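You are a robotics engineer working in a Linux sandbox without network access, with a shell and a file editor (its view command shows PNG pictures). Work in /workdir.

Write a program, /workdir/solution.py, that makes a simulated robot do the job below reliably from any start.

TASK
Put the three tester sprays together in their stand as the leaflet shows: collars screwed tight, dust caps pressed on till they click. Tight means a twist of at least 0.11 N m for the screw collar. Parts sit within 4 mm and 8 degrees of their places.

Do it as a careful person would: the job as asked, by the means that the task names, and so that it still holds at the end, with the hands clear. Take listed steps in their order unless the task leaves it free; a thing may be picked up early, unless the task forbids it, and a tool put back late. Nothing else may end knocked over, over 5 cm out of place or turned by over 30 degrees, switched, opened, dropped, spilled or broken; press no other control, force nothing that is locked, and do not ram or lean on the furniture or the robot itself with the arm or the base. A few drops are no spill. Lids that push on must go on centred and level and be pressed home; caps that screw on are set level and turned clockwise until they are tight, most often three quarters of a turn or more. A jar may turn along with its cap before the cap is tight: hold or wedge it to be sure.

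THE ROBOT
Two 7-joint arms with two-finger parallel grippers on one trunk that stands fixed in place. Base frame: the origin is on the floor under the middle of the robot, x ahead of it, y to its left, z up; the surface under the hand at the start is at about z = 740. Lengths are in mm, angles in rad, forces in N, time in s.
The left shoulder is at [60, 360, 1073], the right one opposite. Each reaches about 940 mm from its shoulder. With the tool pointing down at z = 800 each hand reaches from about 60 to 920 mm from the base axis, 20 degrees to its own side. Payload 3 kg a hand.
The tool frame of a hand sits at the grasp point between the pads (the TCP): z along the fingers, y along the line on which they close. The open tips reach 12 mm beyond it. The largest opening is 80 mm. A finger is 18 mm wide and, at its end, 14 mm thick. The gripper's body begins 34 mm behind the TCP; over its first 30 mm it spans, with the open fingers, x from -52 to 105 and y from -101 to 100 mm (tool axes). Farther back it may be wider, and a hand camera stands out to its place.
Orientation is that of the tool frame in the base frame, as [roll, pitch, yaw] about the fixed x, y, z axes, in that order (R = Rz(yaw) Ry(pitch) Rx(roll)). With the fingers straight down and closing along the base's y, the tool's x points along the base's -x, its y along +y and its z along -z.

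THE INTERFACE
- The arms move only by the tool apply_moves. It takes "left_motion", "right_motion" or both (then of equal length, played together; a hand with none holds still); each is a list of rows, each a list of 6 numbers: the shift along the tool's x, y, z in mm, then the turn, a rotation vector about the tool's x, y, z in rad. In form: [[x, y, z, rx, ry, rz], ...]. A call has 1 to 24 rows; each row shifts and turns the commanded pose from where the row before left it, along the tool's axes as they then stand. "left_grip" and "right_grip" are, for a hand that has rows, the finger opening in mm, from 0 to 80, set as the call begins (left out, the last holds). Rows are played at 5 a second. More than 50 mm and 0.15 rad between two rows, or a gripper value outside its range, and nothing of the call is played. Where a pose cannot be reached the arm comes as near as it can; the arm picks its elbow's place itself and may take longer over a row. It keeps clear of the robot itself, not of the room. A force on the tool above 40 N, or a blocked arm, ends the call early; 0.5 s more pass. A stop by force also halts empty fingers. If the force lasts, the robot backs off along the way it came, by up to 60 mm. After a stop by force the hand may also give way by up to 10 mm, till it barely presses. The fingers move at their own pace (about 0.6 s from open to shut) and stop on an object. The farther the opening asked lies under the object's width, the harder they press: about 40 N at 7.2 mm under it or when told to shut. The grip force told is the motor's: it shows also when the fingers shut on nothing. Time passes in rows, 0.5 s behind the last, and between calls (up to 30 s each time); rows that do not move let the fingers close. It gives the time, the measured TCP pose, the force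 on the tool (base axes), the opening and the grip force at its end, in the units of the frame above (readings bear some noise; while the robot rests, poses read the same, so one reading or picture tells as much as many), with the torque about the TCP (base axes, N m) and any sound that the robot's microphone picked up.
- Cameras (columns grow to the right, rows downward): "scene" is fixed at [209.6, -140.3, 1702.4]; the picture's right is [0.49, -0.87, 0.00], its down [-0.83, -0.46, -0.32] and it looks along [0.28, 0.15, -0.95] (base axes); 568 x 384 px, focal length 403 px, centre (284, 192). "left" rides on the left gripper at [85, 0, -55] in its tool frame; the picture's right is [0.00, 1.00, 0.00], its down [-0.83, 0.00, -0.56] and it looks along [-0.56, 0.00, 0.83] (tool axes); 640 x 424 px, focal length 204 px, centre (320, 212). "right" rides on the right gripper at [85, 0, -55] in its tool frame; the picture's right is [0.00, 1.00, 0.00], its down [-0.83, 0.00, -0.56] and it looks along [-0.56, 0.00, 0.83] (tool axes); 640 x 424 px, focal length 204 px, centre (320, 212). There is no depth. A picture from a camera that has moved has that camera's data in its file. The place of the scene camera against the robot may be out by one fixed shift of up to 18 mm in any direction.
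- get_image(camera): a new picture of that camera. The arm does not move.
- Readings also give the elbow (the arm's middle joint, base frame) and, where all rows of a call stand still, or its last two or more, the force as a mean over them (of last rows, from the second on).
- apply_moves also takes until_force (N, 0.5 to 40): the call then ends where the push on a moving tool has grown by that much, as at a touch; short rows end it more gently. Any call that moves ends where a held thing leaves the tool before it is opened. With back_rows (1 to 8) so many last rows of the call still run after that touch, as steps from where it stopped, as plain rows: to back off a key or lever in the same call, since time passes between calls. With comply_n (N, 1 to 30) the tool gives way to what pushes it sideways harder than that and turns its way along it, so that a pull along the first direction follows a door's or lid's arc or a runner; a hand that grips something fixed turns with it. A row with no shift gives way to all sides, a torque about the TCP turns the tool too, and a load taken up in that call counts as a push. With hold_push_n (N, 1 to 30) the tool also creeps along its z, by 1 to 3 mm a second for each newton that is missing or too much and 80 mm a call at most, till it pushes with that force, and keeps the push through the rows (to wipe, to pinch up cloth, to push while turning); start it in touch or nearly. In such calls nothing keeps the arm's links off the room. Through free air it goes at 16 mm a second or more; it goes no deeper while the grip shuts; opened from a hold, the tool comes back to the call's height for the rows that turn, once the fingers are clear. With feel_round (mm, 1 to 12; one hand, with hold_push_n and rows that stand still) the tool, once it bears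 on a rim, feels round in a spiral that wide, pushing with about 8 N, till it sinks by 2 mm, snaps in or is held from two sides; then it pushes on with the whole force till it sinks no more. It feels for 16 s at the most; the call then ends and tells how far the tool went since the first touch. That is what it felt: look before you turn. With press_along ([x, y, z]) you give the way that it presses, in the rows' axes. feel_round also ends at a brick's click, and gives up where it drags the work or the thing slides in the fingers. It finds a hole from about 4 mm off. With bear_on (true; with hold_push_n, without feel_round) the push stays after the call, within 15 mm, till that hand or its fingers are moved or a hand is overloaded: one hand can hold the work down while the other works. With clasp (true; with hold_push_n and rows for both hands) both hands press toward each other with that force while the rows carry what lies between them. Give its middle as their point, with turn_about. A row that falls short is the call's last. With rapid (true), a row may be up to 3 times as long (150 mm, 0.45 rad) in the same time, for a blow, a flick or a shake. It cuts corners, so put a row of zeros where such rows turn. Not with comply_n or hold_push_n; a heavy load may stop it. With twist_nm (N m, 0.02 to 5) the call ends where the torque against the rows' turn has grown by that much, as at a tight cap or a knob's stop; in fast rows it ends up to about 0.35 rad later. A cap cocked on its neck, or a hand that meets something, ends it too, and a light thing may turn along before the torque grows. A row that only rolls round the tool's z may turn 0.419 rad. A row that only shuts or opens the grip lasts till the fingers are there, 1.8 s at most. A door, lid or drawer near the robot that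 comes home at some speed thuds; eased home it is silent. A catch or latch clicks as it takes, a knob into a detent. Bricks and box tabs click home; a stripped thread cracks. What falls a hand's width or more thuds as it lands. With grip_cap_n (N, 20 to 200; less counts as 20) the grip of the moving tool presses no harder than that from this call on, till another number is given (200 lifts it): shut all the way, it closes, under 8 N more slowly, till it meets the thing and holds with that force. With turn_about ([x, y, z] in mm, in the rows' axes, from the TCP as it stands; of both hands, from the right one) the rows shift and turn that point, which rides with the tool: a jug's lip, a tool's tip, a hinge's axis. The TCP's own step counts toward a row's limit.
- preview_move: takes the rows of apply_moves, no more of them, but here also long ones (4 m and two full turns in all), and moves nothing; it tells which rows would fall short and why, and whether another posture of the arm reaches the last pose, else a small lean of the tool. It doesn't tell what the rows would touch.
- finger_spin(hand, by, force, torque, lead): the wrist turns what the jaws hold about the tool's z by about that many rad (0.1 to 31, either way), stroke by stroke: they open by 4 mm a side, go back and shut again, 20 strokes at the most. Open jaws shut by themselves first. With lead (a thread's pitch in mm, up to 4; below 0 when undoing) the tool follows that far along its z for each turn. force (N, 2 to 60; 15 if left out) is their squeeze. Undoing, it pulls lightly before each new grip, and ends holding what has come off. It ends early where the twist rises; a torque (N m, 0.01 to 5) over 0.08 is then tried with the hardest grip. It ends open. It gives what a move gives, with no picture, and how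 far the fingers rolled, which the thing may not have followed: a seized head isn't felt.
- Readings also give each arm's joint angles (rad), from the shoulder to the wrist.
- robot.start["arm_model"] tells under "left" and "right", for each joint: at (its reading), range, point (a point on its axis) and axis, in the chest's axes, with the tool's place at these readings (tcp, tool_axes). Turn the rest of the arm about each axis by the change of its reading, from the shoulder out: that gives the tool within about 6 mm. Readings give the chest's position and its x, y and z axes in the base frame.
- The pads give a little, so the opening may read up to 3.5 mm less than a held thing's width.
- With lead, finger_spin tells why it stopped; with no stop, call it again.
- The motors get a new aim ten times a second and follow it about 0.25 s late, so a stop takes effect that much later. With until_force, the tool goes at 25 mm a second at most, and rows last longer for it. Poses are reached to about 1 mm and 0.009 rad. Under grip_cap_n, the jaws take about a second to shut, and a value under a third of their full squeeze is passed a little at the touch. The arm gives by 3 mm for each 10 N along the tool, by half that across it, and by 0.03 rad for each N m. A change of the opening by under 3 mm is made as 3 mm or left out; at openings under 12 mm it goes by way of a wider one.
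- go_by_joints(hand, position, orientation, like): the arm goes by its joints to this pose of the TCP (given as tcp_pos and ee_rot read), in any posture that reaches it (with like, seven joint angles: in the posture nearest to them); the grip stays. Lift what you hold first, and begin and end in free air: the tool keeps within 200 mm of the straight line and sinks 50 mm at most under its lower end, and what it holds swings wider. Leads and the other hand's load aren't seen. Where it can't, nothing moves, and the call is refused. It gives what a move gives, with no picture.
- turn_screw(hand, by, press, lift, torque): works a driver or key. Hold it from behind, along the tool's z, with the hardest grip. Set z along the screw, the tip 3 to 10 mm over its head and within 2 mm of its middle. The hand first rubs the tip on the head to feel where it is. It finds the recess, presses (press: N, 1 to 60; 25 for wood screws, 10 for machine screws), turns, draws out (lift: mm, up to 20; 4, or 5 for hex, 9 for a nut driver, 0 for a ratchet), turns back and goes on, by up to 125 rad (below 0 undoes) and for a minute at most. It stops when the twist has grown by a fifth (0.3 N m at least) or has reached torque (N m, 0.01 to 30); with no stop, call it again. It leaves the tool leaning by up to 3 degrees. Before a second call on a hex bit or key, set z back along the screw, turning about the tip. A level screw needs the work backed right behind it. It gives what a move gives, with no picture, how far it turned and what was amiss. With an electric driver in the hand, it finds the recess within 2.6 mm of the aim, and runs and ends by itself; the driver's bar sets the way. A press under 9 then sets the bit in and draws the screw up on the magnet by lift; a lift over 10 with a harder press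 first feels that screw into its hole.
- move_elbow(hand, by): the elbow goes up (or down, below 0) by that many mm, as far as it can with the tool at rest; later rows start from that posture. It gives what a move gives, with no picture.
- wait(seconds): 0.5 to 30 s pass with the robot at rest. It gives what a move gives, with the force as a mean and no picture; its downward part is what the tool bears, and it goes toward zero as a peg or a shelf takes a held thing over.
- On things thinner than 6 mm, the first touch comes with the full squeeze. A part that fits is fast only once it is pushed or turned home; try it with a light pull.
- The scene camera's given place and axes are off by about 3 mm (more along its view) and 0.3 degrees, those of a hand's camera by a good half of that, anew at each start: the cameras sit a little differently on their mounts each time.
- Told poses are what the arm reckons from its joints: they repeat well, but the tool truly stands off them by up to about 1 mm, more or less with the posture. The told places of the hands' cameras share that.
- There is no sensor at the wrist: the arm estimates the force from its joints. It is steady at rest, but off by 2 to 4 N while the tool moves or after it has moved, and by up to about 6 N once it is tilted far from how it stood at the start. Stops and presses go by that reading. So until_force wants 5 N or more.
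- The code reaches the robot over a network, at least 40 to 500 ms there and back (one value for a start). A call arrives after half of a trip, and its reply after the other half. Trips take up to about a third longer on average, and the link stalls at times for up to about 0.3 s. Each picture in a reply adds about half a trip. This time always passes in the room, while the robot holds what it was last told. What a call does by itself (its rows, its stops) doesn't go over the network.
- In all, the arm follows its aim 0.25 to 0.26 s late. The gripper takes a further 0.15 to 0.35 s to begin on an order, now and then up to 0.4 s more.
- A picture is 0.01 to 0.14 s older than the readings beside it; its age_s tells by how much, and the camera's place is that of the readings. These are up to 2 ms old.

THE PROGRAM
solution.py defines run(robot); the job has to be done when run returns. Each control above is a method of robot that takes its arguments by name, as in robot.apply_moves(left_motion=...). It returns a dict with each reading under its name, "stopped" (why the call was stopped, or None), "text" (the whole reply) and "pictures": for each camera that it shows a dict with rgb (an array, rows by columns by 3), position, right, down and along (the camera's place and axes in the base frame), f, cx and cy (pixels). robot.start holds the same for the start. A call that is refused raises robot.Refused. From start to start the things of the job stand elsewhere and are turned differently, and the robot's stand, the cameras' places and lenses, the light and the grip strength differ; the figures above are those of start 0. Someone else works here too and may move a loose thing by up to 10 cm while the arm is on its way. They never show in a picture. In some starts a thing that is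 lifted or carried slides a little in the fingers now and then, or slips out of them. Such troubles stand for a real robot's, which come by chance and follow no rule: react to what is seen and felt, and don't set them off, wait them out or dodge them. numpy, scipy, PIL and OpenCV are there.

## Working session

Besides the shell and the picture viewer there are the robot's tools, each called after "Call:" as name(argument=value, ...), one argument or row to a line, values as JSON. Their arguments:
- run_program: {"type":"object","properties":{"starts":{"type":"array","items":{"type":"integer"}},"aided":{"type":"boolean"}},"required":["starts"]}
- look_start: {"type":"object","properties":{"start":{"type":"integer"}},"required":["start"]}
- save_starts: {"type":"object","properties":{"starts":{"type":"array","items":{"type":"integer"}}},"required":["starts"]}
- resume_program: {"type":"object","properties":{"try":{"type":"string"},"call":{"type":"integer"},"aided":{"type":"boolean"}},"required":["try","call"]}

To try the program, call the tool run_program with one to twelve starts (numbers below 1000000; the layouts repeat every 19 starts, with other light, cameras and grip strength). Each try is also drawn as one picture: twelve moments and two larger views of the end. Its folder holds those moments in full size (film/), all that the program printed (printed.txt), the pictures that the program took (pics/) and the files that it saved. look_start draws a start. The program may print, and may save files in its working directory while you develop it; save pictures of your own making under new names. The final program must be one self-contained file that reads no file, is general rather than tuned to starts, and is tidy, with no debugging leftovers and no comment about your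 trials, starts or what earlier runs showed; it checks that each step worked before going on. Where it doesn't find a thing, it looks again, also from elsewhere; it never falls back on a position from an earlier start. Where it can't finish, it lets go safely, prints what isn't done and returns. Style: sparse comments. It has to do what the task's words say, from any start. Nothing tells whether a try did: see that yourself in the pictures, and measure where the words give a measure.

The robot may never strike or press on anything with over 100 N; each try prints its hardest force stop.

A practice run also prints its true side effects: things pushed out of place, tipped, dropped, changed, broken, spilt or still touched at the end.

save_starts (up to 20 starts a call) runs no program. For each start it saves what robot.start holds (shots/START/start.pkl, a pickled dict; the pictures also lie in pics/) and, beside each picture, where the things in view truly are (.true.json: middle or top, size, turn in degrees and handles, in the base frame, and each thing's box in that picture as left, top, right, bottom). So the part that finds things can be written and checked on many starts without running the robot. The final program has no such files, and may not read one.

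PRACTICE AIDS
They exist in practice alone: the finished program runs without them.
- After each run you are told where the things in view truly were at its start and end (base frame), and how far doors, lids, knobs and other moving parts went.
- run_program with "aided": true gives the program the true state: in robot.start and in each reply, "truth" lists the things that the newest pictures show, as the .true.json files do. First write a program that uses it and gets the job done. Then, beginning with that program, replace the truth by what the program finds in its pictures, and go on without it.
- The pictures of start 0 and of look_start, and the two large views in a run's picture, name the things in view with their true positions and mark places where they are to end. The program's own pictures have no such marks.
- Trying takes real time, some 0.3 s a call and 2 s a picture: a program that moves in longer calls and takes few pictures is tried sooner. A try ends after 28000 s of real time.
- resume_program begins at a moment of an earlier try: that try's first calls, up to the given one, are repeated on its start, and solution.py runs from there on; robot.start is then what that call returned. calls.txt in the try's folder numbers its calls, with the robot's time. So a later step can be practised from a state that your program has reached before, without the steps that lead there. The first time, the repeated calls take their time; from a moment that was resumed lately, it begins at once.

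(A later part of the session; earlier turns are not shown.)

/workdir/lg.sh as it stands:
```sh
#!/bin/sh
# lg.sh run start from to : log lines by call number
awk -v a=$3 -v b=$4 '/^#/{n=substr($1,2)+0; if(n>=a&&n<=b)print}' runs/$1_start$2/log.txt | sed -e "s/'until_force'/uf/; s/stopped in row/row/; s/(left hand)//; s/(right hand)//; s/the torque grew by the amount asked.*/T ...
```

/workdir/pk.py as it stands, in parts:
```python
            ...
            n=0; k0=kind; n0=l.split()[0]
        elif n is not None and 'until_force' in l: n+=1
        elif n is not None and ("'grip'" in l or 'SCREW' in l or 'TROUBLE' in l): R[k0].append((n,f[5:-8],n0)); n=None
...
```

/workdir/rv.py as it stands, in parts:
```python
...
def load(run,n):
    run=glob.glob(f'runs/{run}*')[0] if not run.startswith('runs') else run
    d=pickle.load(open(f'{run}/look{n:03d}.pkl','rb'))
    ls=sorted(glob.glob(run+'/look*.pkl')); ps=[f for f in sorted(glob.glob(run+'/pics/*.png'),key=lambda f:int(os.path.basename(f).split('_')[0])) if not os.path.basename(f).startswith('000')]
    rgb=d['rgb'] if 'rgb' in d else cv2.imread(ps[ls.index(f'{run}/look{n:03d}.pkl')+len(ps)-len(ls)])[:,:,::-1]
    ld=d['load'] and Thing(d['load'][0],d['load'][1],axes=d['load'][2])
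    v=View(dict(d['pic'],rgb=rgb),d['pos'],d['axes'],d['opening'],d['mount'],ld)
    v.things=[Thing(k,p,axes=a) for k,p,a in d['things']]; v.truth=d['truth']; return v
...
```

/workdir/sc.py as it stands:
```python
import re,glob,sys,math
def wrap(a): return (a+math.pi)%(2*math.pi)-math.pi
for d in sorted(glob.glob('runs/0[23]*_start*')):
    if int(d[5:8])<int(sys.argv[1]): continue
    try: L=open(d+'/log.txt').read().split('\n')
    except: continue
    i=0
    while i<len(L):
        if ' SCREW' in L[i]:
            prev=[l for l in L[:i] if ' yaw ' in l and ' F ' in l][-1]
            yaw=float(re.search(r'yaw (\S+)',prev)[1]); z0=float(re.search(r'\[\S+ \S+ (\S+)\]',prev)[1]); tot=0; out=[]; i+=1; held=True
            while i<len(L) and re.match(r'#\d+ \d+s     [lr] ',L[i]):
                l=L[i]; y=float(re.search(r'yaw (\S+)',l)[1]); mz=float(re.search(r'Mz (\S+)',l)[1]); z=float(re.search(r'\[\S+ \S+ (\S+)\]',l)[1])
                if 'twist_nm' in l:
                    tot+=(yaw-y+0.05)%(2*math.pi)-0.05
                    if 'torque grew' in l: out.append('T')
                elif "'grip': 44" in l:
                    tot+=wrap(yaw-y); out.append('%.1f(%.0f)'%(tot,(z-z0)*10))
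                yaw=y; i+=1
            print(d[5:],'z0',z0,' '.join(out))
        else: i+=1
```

```bash
cd /workdir; for s in 61 71; do echo == $s; grep -E "PICK|TROUBLE|EXAMINE|SET_DOWN|DRAG|FALLEN|inhand (purple|green|orange)" runs/039_start$s/log.txt | grep -v -E "PICK (cap|collar|sign)" | cut -c1-165 | head -42; done
```

```text
== 61
#14 23s PICK green right cost 3 at [ 750. -293.  740.] yaw -41 pitch 0 to [693. -94. 750.] seat real 79
#23 54s TROUBLE in pick the right arm was stopped: stopped in row 2 (right hand): the held thing left the tool; the commanded pose is now the measured one
#24 55s SET_DOWN  real 111
#42 83s   FALLEN green 6 [750.6 -292.4 740.0] tilt 0 TRUE[0.4 -0.6 0.0] dyaw -2.3 tilt 0
#42 83s EXAMINE green real 202
#47 113s   FALLEN green 8 [750.8 -292.0 740.0] tilt 0 TRUE[0.2 -1.0 0.0] dyaw -1.7 tilt 0
#47 113s PICK green right cost 1 at [ 751. -292.  740.] yaw -39 pitch 0 to [693. -94. 750.] seat real 249
#57 146s   inhand green n dfoot [0.0 0.0 0.0] dpitch 0.0 before TRUE[0.1 -1.3 0.4] dya after TRUE[0.1 -1.3 0.4] dyaw 0.1 tilt 0
#59 148s   inhand green n dfoot [0.0 0.0 0.0] dpitch 0.0 before TRUE[-0.1 -1.3 0.6] dy after TRUE[-0.1 -1.3 0.6] dyaw 0.1 tilt 0
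#64 156s PICK orange right cost 2 at [ 512. -240.  740.] yaw 74 pitch 0 to [ 673. -168.  750.] seat real 310
#74 173s   inhand orange n dfoot [0.0 0.0 0.0] dpitch 0.0 before TRUE[-0.5 -0.5 0.4] dy after TRUE[-0.5 -0.5 0.4] dyaw -1.5 tilt 0
#76 174s   inhand orange n dfoot [0.0 0.0 0.0] dpitch 0.0 before TRUE[-0.5 0.3 0.7] dya after TRUE[-0.5 0.3 0.7] dyaw -1.0 tilt 0
#82 184s PICK purple right cost 2 at [ 441. -273.  740.] yaw -49 pitch 0 to [715. -19. 750.] seat real 362
#93 204s TROUBLE in place the purple has left the hand
#94 205s SET_DOWN  real 402
#113 237s   FALLEN purple 6 [613.5 44.7 740.0] tilt 0 TRUE[-0.5 0.3 0.0] dyaw -2.1 tilt 0
#113 237s EXAMINE purple real 470
#117 262s   FALLEN purple 8 [613.4 44.8 740.0] tilt 0 TRUE[-0.4 0.2 0.0] dyaw -1.2 tilt 0
#117 262s PICK purple left cost 3 at [613.  45. 740.] yaw -104 pitch 0 to [714. -19. 750.] seat real 517
#127 300s TROUBLE in place the purple has left the hand
#128 301s SET_DOWN  real 561
#147 334s   FALLEN purple 6 [630.0 61.2 740.0] tilt 0 TRUE[0.0 -0.2 0.0] dyaw 0.2 tilt 0
#147 334s EXAMINE purple real 625
#152 365s   FALLEN purple 8 [630.3 61.3 740.0] tilt 0 TRUE[-0.3 -0.3 0.0] dyaw 0.2 tilt 0
#152 365s PICK purple right cost 3 at [630.  61. 740.] yaw 75 pitch 0 to [713. -19. 750.] seat real 677
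#164 410s   inhand purple n dfoot [0.0 0.0 0.0] dpitch 0.0 before TRUE[-0.9 0.4 0.2] dya after TRUE[-0.9 0.4 0.2] dyaw -2.1 tilt 0
#166 412s   inhand purple n dfoot [-4.9 0.0 0.8] dpitch 0.0 before TRUE[-0.9 0.4 0.7] dya after TRUE[-2.2 -4.3 1.5] dyaw -2.1 tilt 0
#179 426s SET_DOWN  real 763
#183 435s TROUBLE in sink the purple did not reach its place
#183 435s TROUBLE in place the purple did not reach its place
#199 460s   FALLEN purple 6 [628.8 52.0 740.0] tilt 0 TRUE[0.2 0.0 0.0] dyaw -0.4 tilt 0
#199 460s EXAMINE purple real 834
#203 487s   FALLEN purple 8 [629.0 52.1 740.0] tilt 0 TRUE[-0.0 -0.1 0.0] dyaw -0.9 tilt 0
#203 487s PICK purple left cost 3 at [629.  52. 740.] yaw -106 pitch 0 to [714. -19. 750.] seat real 885
#214 526s   inhand purple n dfoot [0.0 0.0 0.0] dpitch 0.0 before TRUE[-0.3 0.5 -0.4] dy after TRUE[-0.3 0.5 -0.4] dyaw 0.1 tilt 0
#216 528s   inhand purple n dfoot [0.0 0.0 0.0] dpitch 0.0 before TRUE[-0.1 0.7 -0.1] dy after TRUE[-0.1 0.7 -0.1] dyaw 0.1 tilt 0
#221 536s PICK pump left cost 6 at [629. 189. 754.] yaw -3 pitch 0 to [714. -20. 760.] seat real 944
#237 570s PICK pump left cost 8 at [677. 186. 754.] yaw -23 pitch 0 to [694. -94. 760.] seat real 988
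#253 599s PICK pump left cost 14 at [725. 184. 754.] yaw -23 pitch 10 to [ 674. -170.  760.] seat real 1034
== 71
#18 62s TROUBLE in pick the collar is not where it was
#65 193s PICK green right cost 2 at [ 794. -299.  740.] yaw -58 pitch 0 to [666. -66. 750.] seat real 372
#76 213s   inhand green n dfoot [0.0 0.0 0.0] dpitch 0.0 before TRUE[-0.1 0.4 0.4] dya after TRUE[-0.1 0.4 0.4] dyaw -1.7 tilt 0
#78 215s   inhand green n dfoot [0.0 0.0 0.0] dpitch 0.0 before TRUE[-0.4 -0.3 0.3] dy after TRUE[-0.4 -0.3 0.3] dyaw -1.6 tilt 0
#82 222s PICK purple right cost 2 at [ 536. -272.  740.] yaw 115 pitch 0 to [668.  13. 750.] seat real 426
#92 241s   inhand purple n dfoot [0.0 0.0 0.0] dpitch 0.0 before TRUE[0.9 1.5 -0.2] dya after TRUE[0.9 1.5 -0.2] dyaw 0.3 tilt 0
#94 243s   inhand purple n dfoot [0.0 0.0 0.0] dpitch 0.0 before TRUE[0.4 1.2 -0.0] dya after TRUE[0.4 1.2 -0.0] dyaw 0.3 tilt 0
#100 252s PICK orange right cost 3 at [ 487. -177.  740.] yaw 128 pitch 0 to [ 665. -146.  750.] seat real 484
#110 270s   inhand orange n dfoot [0.0 0.0 0.0] dpitch 0.0 before TRUE[0.9 0.9 0.4] dyaw after TRUE[0.9 0.9 0.4] dyaw 0.3 tilt 0
#112 272s   inhand orange n dfoot [0.0 0.0 0.0] dpitch 0.0 before TRUE[0.7 1.5 0.1] dyaw after TRUE[0.7 1.5 0.1] dyaw 0.3 tilt 0
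#117 280s PICK pump right cost 5 at [627. 104. 754.] yaw 35 pitch 0 to [668.  11. 760.] seat real 534
#135 314s PICK pump left cost 7 at [675. 108. 754.] yaw -25 pitch 0 to [666. -68. 760.] seat real 586
#153 353s PICK pump left cost 12 at [722. 112. 754.] yaw -25 pitch 10 to [ 666. -144.  760.] seat real 645
#311 699s TROUBLE in place the left arm was stopped: stopped in row 1 (left hand): the held thing left the tool; the commanded pose is now the measured one
#327 725s   FALLEN cap 6 [556.8 -174.2 740.0] tilt 0 TRUE[1.2 0.2 0.0] dyaw -64.5 tilt 0
#327 725s EXAMINE cap real 1477
#331 743s   FALLEN cap 8 [557.0 -174.2 740.0] tilt 0 TRUE[1.0 0.2 0.0] dyaw -69.7 tilt 0
```

```bash
cd /workdir && n=$(grep "PUSH_SIGN" runs/039_start67/log.txt | head -1 | sed 's/#\([0-9]*\).*/\1/'); ./lg.sh 039 67 $n $((n+34)) 160 | grep -v -E "locate (pump|purple|green|orange|cap|collar)"; echo; for n in $(grep "TROUBLE" runs/039_start68/log.txt | sed 's/#\([0-9]*\).*/\1/' | uniq); do ./lg.sh 039 68 $((n-5)) $n 160; done; python3 sc.py 39 | awk '{print $NF}' | sed 's/(.*//' | sort -n | uniq -c | tr '\n' ';'
```

```text
#342 635s PUSH_SIGN  real 1340
#344 644s     r 18 {'grip': 60.0} [525.6 18.5 834.8] yaw 3.105 F [-0.1 -1.7 -2.3] Mz 0.01 op 59.80 
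#345 644s   locate sign 1 True n 83 sh 0.90 0.91 d [1.6 1.0] -0.1 at [507.8 18.8 750.0] TRUE[-0.8 -0.8 0.0] dyaw 0.4
#346 648s     r 16 {uf: 8} [525.7 19.1 770.9] yaw 3.105 F [0.2 -3.1 -0.6] Mz 0.10 op 59.80 row 16 : TOUCH
#346 648s TROUBLE in push_sign the hand touched something behind the sign
#346 648s WITHDRAW  real 1354
#348 650s     r 1 {'grip': 71.8} [525.6 19.2 770.9] yaw 3.105 F [0.1 -2.6 -0.8] Mz 0.06 op 71.80 
#349 653s WITHDRAW  real 1360
#349 653s SURVEY  real 1360
#350 655s     r 8 {'grip': 80.0} [400.8 -170.5 1045.0] yaw -3.141 F [0.1 -0.6 -0.1] Mz -0.07 op 79.80 
#352 657s     r 8 {'grip': 80.0} [660.7 -169.8 1045.6] yaw -3.141 F [-0.5 -0.8 -3.3] Mz 0.02 op 79.80 
#354 660s     r 10 {'grip': 80.0} [559.6 0.0 1045.4] yaw -2.086 F [0.6 -0.3 -0.3] Mz -0.20 op 79.80 
#357 667s     l 12 {'grip': 80.0} [400.0 170.0 1044.9] yaw -3.138 F [0.9 -3.6 -2.7] Mz -0.05 op 79.40 
#359 669s     l 8 {'grip': 80.0} [660.6 170.4 1044.7] yaw -3.140 F [-0.1 -1.1 -0.4] Mz 0.12 op 79.40 
#361 672s     l 10 {'grip': 80.0} [560.2 0.1 1044.7] yaw 2.094 F [1.2 -3.3 -0.5] Mz 0.07 op 79.40 
#362 672s   locate stand 6 True n 3379 sh 0.78 0.86 d [-0.6 -0.3] -0.1 at [603.5 -31.0 740.0] TRUE[0.5 -0.0 0.0] dyaw 0.3
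#362 672s   locate sign 6 True n 548 sh 0.93 1.00 d [-1.4 -0.0] 0.1 at [506.3 18.8 750.0] TRUE[0.7 0.2 0.0] dyaw 0.2
#362 672s PUSH_SIGN  real 1389
#364 682s     r 18 {'grip': 60.0} [528.4 17.9 833.6] yaw 3.103 F [-0.5 -1.9 0.9] Mz -0.10 op 59.80 
#365 682s   locate sign 1 True n 90 sh 0.98 0.98 d [1.6 0.8] -0.1 at [508.0 19.6 750.0] TRUE[-1.0 -0.6 0.0] dyaw 0.3
#366 686s     r 16 {uf: 8} [528.7 17.7 763.8] yaw 3.103 F [1.4 -2.1 1.0] Mz 0.08 op 59.80 
#367 688s     r 5 {uf: 10} [514.5 16.3 764.1] yaw 3.000 F [1.5 -2.2 -0.8] Mz -0.08 op 59.80 
#370 691s   locate sign 1 True n 89 sh 0.96 0.96 d [-3.1 2.6] 0.1 at [496.7 20.7 750.0] TRUE[-0.7 -0.7 0.0] dyaw 0.2
#370 691s PICK sign right cost 14 at [497.  21. 750.] yaw -98 pitch -72 to [576. -30. 750.] seat real 1413
#371 693s     r 7 {'grip': 18.0} [484.8 -67.9 819.6] yaw 2.829 F [-0.6 -1.2 0.7] Mz -0.02 op 18.20 
#372 693s   locate sign 1 True n 86 sh 0.99 0.99 d [-0.1 0.2] -0.1 at [496.6 20.8 750.0] TRUE[-0.6 -0.8 0.0] dyaw 0.3
#374 699s   locate sign 2 True n 185 sh 0.89 0.90 d [1.5 -0.6] -0.0 at [498.1 20.3 750.0] TRUE[-2.1 -0.3 0.0] dyaw 0.3
#375 700s     r 4 {uf: 8} [484.7 -67.3 785.4] yaw 1.426 F [3.5 -0.6 -0.5] Mz 0.37 op 18.20 
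#376 701s     r 1 {'grip': 0.0} [484.6 -67.3 785.4] yaw 1.426 F [3.2 -0.8 -0.7] Mz 0.37 op 3.10 

#99 206s     l 17 {uf: 6} [778.1 73.7 888.0] yaw 2.990 F [-1.3 0.0 -0.3] Mz 0.01 op 13.20 row 16 : TOUCH
#100 206s     l 1 {'grip': 23.0} [778.0 73.7 888.0] yaw 2.990 F [-1.4 -0.1 -0.3] Mz 0.02 op 23.30 
#102 208s   locate pump 1 True n 79 sh 0.96 0.97 d [-0.0 -0.1] 0.0 at [777.6 73.7 760.0] TRUE[0.4 -0.7 0.0] dyaw 0.8
#102 208s PICK pump left cost 12 at [833. 286. 754.] yaw -168 pitch 0 to [790. 151. 760.] seat real 390
#103 212s     l 12 {'grip': 36.0} [832.9 286.8 928.3] yaw 1.618 F [-2.2 0.4 -0.1] Mz -0.05 op 36.30 
#104 212s   locate pump 1 True n 58 sh 0.49 0.51 d [-0.0 0.9] 0.0 at [832.5 286.8 754.0] TRUE[-0.5 0.2 0.0] dyaw 0.7
#104 212s   presence stand [790.7 71.6 740.0] 307 0.15
#104 212s TROUBLE in pick the stand seems to have moved
#104 212s WITHDRAW  real 396
#104 212s WITHDRAW  real 396
      3 13.0;      9 13.1;      8 13.2;      4 13.3;      5 13.4;      3 13.5;      3 13.6;      1 14.0;
```

```bash
cd /workdir && awk '/PUSH_SIGN|PICK sign/{f=1} f' runs/039_start68/log.txt | grep -v -E "locate (pump|purple|green|orange|collar)" | cut -c1-160 | sed "s/'until_force'/uf/"; cat runs/039_start68/printed.txt | tail -3;  awk '/PLACE sign/{f=1} f' runs/035_start49/log.txt | tail -12| cut -c1-160
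```

```text
#322 644s PUSH_SIGN  real 1340
#324 654s     r 20 {'grip': 60.0} [699.8 71.2 836.6] yaw -2.937 F [-1.9 -0.3 1.4] Mz -0.23 op 59.60 
#325 654s   locate sign 1 True n 87 sh 0.96 0.96 d [-0.1 0.7] 0.2 at [678.3 68.3 750.0] TRUE[-0.3 -0.3 0.0] dyaw 0.1 tilt 0
#326 658s     r 16 {uf: 8} [701.4 71.4 767.0] yaw -2.936 F [-0.5 -0.4 1.8] Mz -0.14 op 59.60 
#327 660s     r 7 {uf: 10} [683.6 64.0 766.3] yaw 3.136 F [-0.2 -0.4 -0.3] Mz -0.09 op 59.60 
#330 663s   locate sign 1 True n 81 sh 0.88 0.89 d [-0.9 3.3] 1.6 at [665.9 66.1 750.0] TRUE[0.1 -0.1 0.0] dyaw -0.5 tilt 0
#330 663s PICK sign right cost 15 at [666.  66. 750.] yaw -89 pitch -72 to [817.  67. 750.] seat real 1363
#331 665s     r 6 {'grip': 18.0} [669.3 -24.1 819.7] yaw 2.993 F [-0.1 -0.7 2.3] Mz 0.07 op 18.30 
#332 665s   locate sign 1 True n 83 sh 1.00 1.00 d [-0.5 0.3] -0.1 at [665.5 66.4 750.0] TRUE[0.5 -0.4 0.0] dyaw -0.4 tilt 0
#334 671s   locate sign 2 True n 152 sh 0.88 0.90 d [-1.3 0.4] 0.1 at [664.1 66.8 750.0] TRUE[1.9 -0.8 0.0] dyaw -0.6 tilt 0
#337 674s     r 4 {uf: 8} [666.9 -23.3 787.6] yaw 1.604 F [-3.0 0.3 2.0] Mz -0.33 op 18.30 
#338 675s     r 1 {'grip': 0.0} [666.8 -23.4 787.5] yaw 1.595 F [-2.8 0.6 1.1] Mz -0.24 op 3.30 
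#339 676s PLACE sign real 1381
#341 680s   inhand sign n dfoot [0.0 0.0 0.0] dpitch 0.0 before TRUE[1.8 -1.5 1.0] dya after TRUE[1.8 -1.5 1.0] dyaw -0.1 tilt 0
#341 680s   locate stand 1 True n 495 sh 0.76 0.76 d [-2.4 0.4] 0.1 at [787.6 71.3 740.0] TRUE[1.4 -0.3 0.0] dyaw -0.4 tilt 0
#343 682s   inhand sign n dfoot [0.0 0.0 0.0] dpitch 0.0 before TRUE[1.5 -1.8 0.1] dya after TRUE[1.5 -1.8 0.1] dyaw -0.1 tilt 0
#343 682s   locate stand 2 True n 1066 sh 0.65 0.61 d [0.1 -0.0] 0.1 at [787.7 71.3 740.0] TRUE[1.3 -0.3 0.0] dyaw -0.5 tilt 0
#343 682s SINK  real 1394
#346 687s     r 10 {uf: 6} [801.9 -21.7 787.2] yaw 1.426 F [-2.1 0.0 1.6] Mz -0.20 op 3.30 stopped in row 9 (right hand): TOUCH
#347 689s     r 4 {uf: 5} [801.7 -21.7 787.2] yaw 1.428 F [-0.8 0.3 1.9] Mz -0.21 op 3.30 stopped in row 4 (right hand): TOUCH
#348 690s     r 4 {uf: 6} [802.0 -21.8 787.1] yaw 1.424 F [-2.6 -0.7 2.7] Mz -0.38 op 3.30 stopped in row 3 (right hand): TOUCH
#349 691s     r 1 {'grip': 10.0} [801.4 -22.2 787.2] yaw 1.424 F [-2.9 -0.1 3.2] Mz -0.32 op 10.10 
#351 693s   locate sign 1 True n 113 sh 0.94 0.94 d [-1.0 0.1] 0.1 at [814.4 67.6 750.0] TRUE[1.6 -0.6 0.0] dyaw -0.6 tilt 0
#353 699s     r 21 {'grip': 80.0} [717.6 71.6 970.1] yaw -2.852 F [-0.1 -0.7 0.9] Mz -0.12 op 79.60 
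#354 699s   locate stand 1 True n 252 sh 0.59 0.60 d [2.9 0.2] -0.0 at [790.6 71.5 740.0] TRUE[-1.6 -0.5 0.0] dyaw -0.4 tilt 0
#354 699s   locate cap 1 True n 85 sh 1.00 1.00 d [-3.3 -0.3] 0.0 at [775.0 73.6 874.0] TRUE[2.0 0.4 -1.0] dyaw -26.1 tilt 0
#354 699s   locate cap 1 True n 81 sh 1.00 1.00 d [-3.8 -1.3] 0.0 at [787.3 149.4 874.0] TRUE[1.7 0.6 -1.0] dyaw -6.4 tilt 0
#354 699s   locate cap 1 True n 98 sh 1.00 1.00 d [-2.6 1.4] 0.0 at [763.5 -3.0 874.0] TRUE[1.5 -1.0 -1.0] dyaw 28.4 tilt 0
#354 699s WITHDRAW  real 1431
#356 701s     r 1 {'grip': 80.0} [717.6 71.5 970.2] yaw -2.852 F [0.0 -0.5 1.1] Mz -0.12 op 79.60 
#358 705s WITHDRAW  real 1437
#358 705s END real 1437
Trouble: the stand seems to have moved.
Trouble: the right arm fell short.
All parts are in place.
#380 793s SINK  real 1665
#383 798s     r 10 {'until_force': 6} [802.3 -21.1 786.8] yaw 1.414 F [0.2 0.2 0.9] Mz -0.27 op 3.60 stopped in row 8 (right hand): TOUCH
#384 799s     r 1 {'grip': 10.0} [802.6 -21.5 786.8] yaw 1.415 F [3.9 1.0 0.7] Mz -0.35 op 9.60 
#386 801s   locate sign 1 True n 115 sh 0.96 0.96 d [-1.7 0.3] -0.9 at [814.0 67.1 750.0] TRUE[1.0 -1.1 0.0] dyaw 0.6 tilt 0
#388 807s     r 21 {'grip': 80.0} [717.5 71.1 971.0] yaw -2.854 F [0.9 -0.6 -0.6] Mz -0.07 op 79.50 
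#389 807s   locate cap 1 True n 81 sh 1.00 1.00 d [-1.8 -1.5] 0.0 at [786.2 149.5 874.0] TRUE[2.8 0.5 -1.0] dyaw -29.0 tilt 0
#389 807s   locate cap 1 True n 85 sh 1.00 1.00 d [-3.4 -0.1] 0.0 at [772.8 72.9 874.0] TRUE[3.2 0.1 -1.0] dyaw -7.4 tilt 0
#389 807s   locate cap 1 True n 98 sh 1.00 1.00 d [-3.2 1.2] 0.0 at [760.3 -2.1 874.0] TRUE[2.7 -0.9 -1.0] dyaw 29.5 tilt 0
#389 807s WITHDRAW  real 1693
#391 809s     r 1 {'grip': 80.0} [717.4 71.1 970.9] yaw -2.854 F [0.8 -0.6 -0.7] Mz -0.06 op 79.50 
#393 816s WITHDRAW  real 1703
#393 816s END real 1703
```

```bash
cd /workdir && ./lg.sh 039 68 105 135 160 | grep -v -E "locate (pump|purple|green|orange|collar|cap)" | head -30; grep -n "SURVEY" runs/039_start68/log.txt
```

```text
#106 214s     l 1 {'grip': 48.3} [832.9 286.6 928.1] yaw 1.618 F [-1.3 0.1 0.1] Mz -0.05 op 48.40 
#107 216s SURVEY  real 400
#108 220s     l 13 {'grip': 80.0} [399.3 170.5 1045.3] yaw 3.136 F [-1.5 0.5 1.0] Mz -0.09 op 80.10 
#110 222s     l 8 {'grip': 80.0} [659.4 170.1 1045.2] yaw 3.140 F [-1.3 0.9 0.1] Mz -0.14 op 80.10 
#112 225s     l 10 {'grip': 80.0} [559.0 0.0 1045.7] yaw 2.093 F [-2.6 1.0 0.5] Mz -0.03 op 80.10 
#115 232s     r 12 {'grip': 80.0} [399.9 -170.6 1044.9] yaw -3.140 F [-0.5 -0.5 2.2] Mz -0.11 op 79.60 
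#117 234s     r 8 {'grip': 80.0} [659.9 -170.7 1045.2] yaw 3.142 F [-0.4 0.6 1.2] Mz -0.10 op 79.60 
#119 237s     r 10 {'grip': 80.0} [559.3 -0.4 1045.5] yaw -2.093 F [0.1 -0.8 1.6] Mz -0.09 op 79.60 
#120 237s   locate stand 6 True n 1302 sh 0.69 0.68 d [-0.8 -0.2] 0.2 at [789.9 71.4 740.0] TRUE[-0.9 -0.4 0.0] dyaw -0.5
#120 237s   locate sign 6 True n 662 sh 0.95 0.98 d [-0.4 -0.2] -0.0 at [678.5 67.6 750.0] TRUE[-0.5 0.4 0.0] dyaw 0.3
#120 237s PICK pump left cost 14 at [833. 287. 754.] yaw -168 pitch 0 to [789. 150. 760.] seat real 435
#122 248s     l 17 {'grip': 36.0} [832.6 287.1 937.7] yaw 1.613 F [-1.3 0.4 0.9] Mz -0.08 op 35.60 
#126 253s     l 7 {uf: 8} [832.0 286.6 882.0] yaw 0.216 F [-1.1 0.6 2.0] Mz -0.07 op 35.60 
#127 255s     l 1 {'grip': 0.0} [832.1 286.6 882.0] yaw 0.216 F [-1.1 0.7 2.0] Mz -0.08 op 13.20 
#128 256s PLACE pump real 459
#130 260s   inhand pump n dfoot [0.0 0.0 0.0] dpitch 0.0 before TRUE[0.0 -0.9 0.2] dya after TRUE[0.0 -0.9 0.2] dyaw 1.2
#130 260s   locate stand 1 True n 309 sh 0.64 0.64 d [-0.4 -0.1] -0.3 at [789.4 71.4 740.0] TRUE[-0.4 -0.4 0.0] dyaw -0.3
#132 264s   inhand pump n dfoot [0.0 0.0 0.0] dpitch 0.0 before TRUE[0.2 0.4 -0.2] dya after TRUE[0.2 0.4 -0.2] dyaw 0.3
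#132 264s   locate stand 2 True n 572 sh 0.63 0.60 d [0.6 -0.3] 0.3 at [790.0 71.0 740.0] TRUE[-1.0 -0.0 0.0] dyaw -0.6
#132 264s SINK  real 476
#134 272s     l 17 {uf: 6} [790.1 150.3 887.8] yaw 2.998 F [-2.2 0.4 1.0] Mz 0.14 op 13.20 row 16 : TOUCH
#135 274s     l 1 {'grip': 23.0} [790.1 150.3 887.8] yaw 2.998 F [-2.2 0.4 0.7] Mz 0.13 op 23.30 
1:#0 0s SURVEY  real 0
95:#107 216s SURVEY  real 400
```

```bash
cd /workdir && tail -5 runs/039_start68/calls.txt; tail -3 runs/035_start49/calls.txt; ls runs/039_start68/film; python3 - <<'E'
import json
for n in ('354w','358w'):
    d=json.load(open(f'/workdir/runs/039_start68/state{n}.json'))
    print([(a['aim'],a['parked']) for a in d['arms']])
E
grep -l "fell short" runs/0[23]*/printed.txt
```

```text
354 699.3 s get_image
355 700.6 s apply_moves
356 701.4 s apply_moves
357 703.7 s apply_moves
358 704.9 s apply_moves
391 809.4 s apply_moves
392 811.4 s apply_moves
393 816.5 s apply_moves
00_0s.png
01_38s.png
02_67s.png
03_99s.png
04_127s.png
05_168s.png
06_229s.png
07_292s.png
08_362s.png
09_450s.png
10_589s.png
11_705s.png
[([[717.7152974376728, 71.3033328258019, 970.0], 0.2901885590129043, 0.0], False), ([[330.0, 580.0, 1080.0], 0.5, 0.0], True)]
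[([[709.8, 57.3, 1046.4], 0.26560380208330114, -0.007000017754833209], False), ([[330.0, 580.0, 1080.0], 0.5, 0.0], True)]
runs/020_start5/printed.txt
runs/022_start30/printed.txt
runs/023_start36/printed.txt
runs/034_start49/printed.txt
runs/039_start68/printed.txt
```

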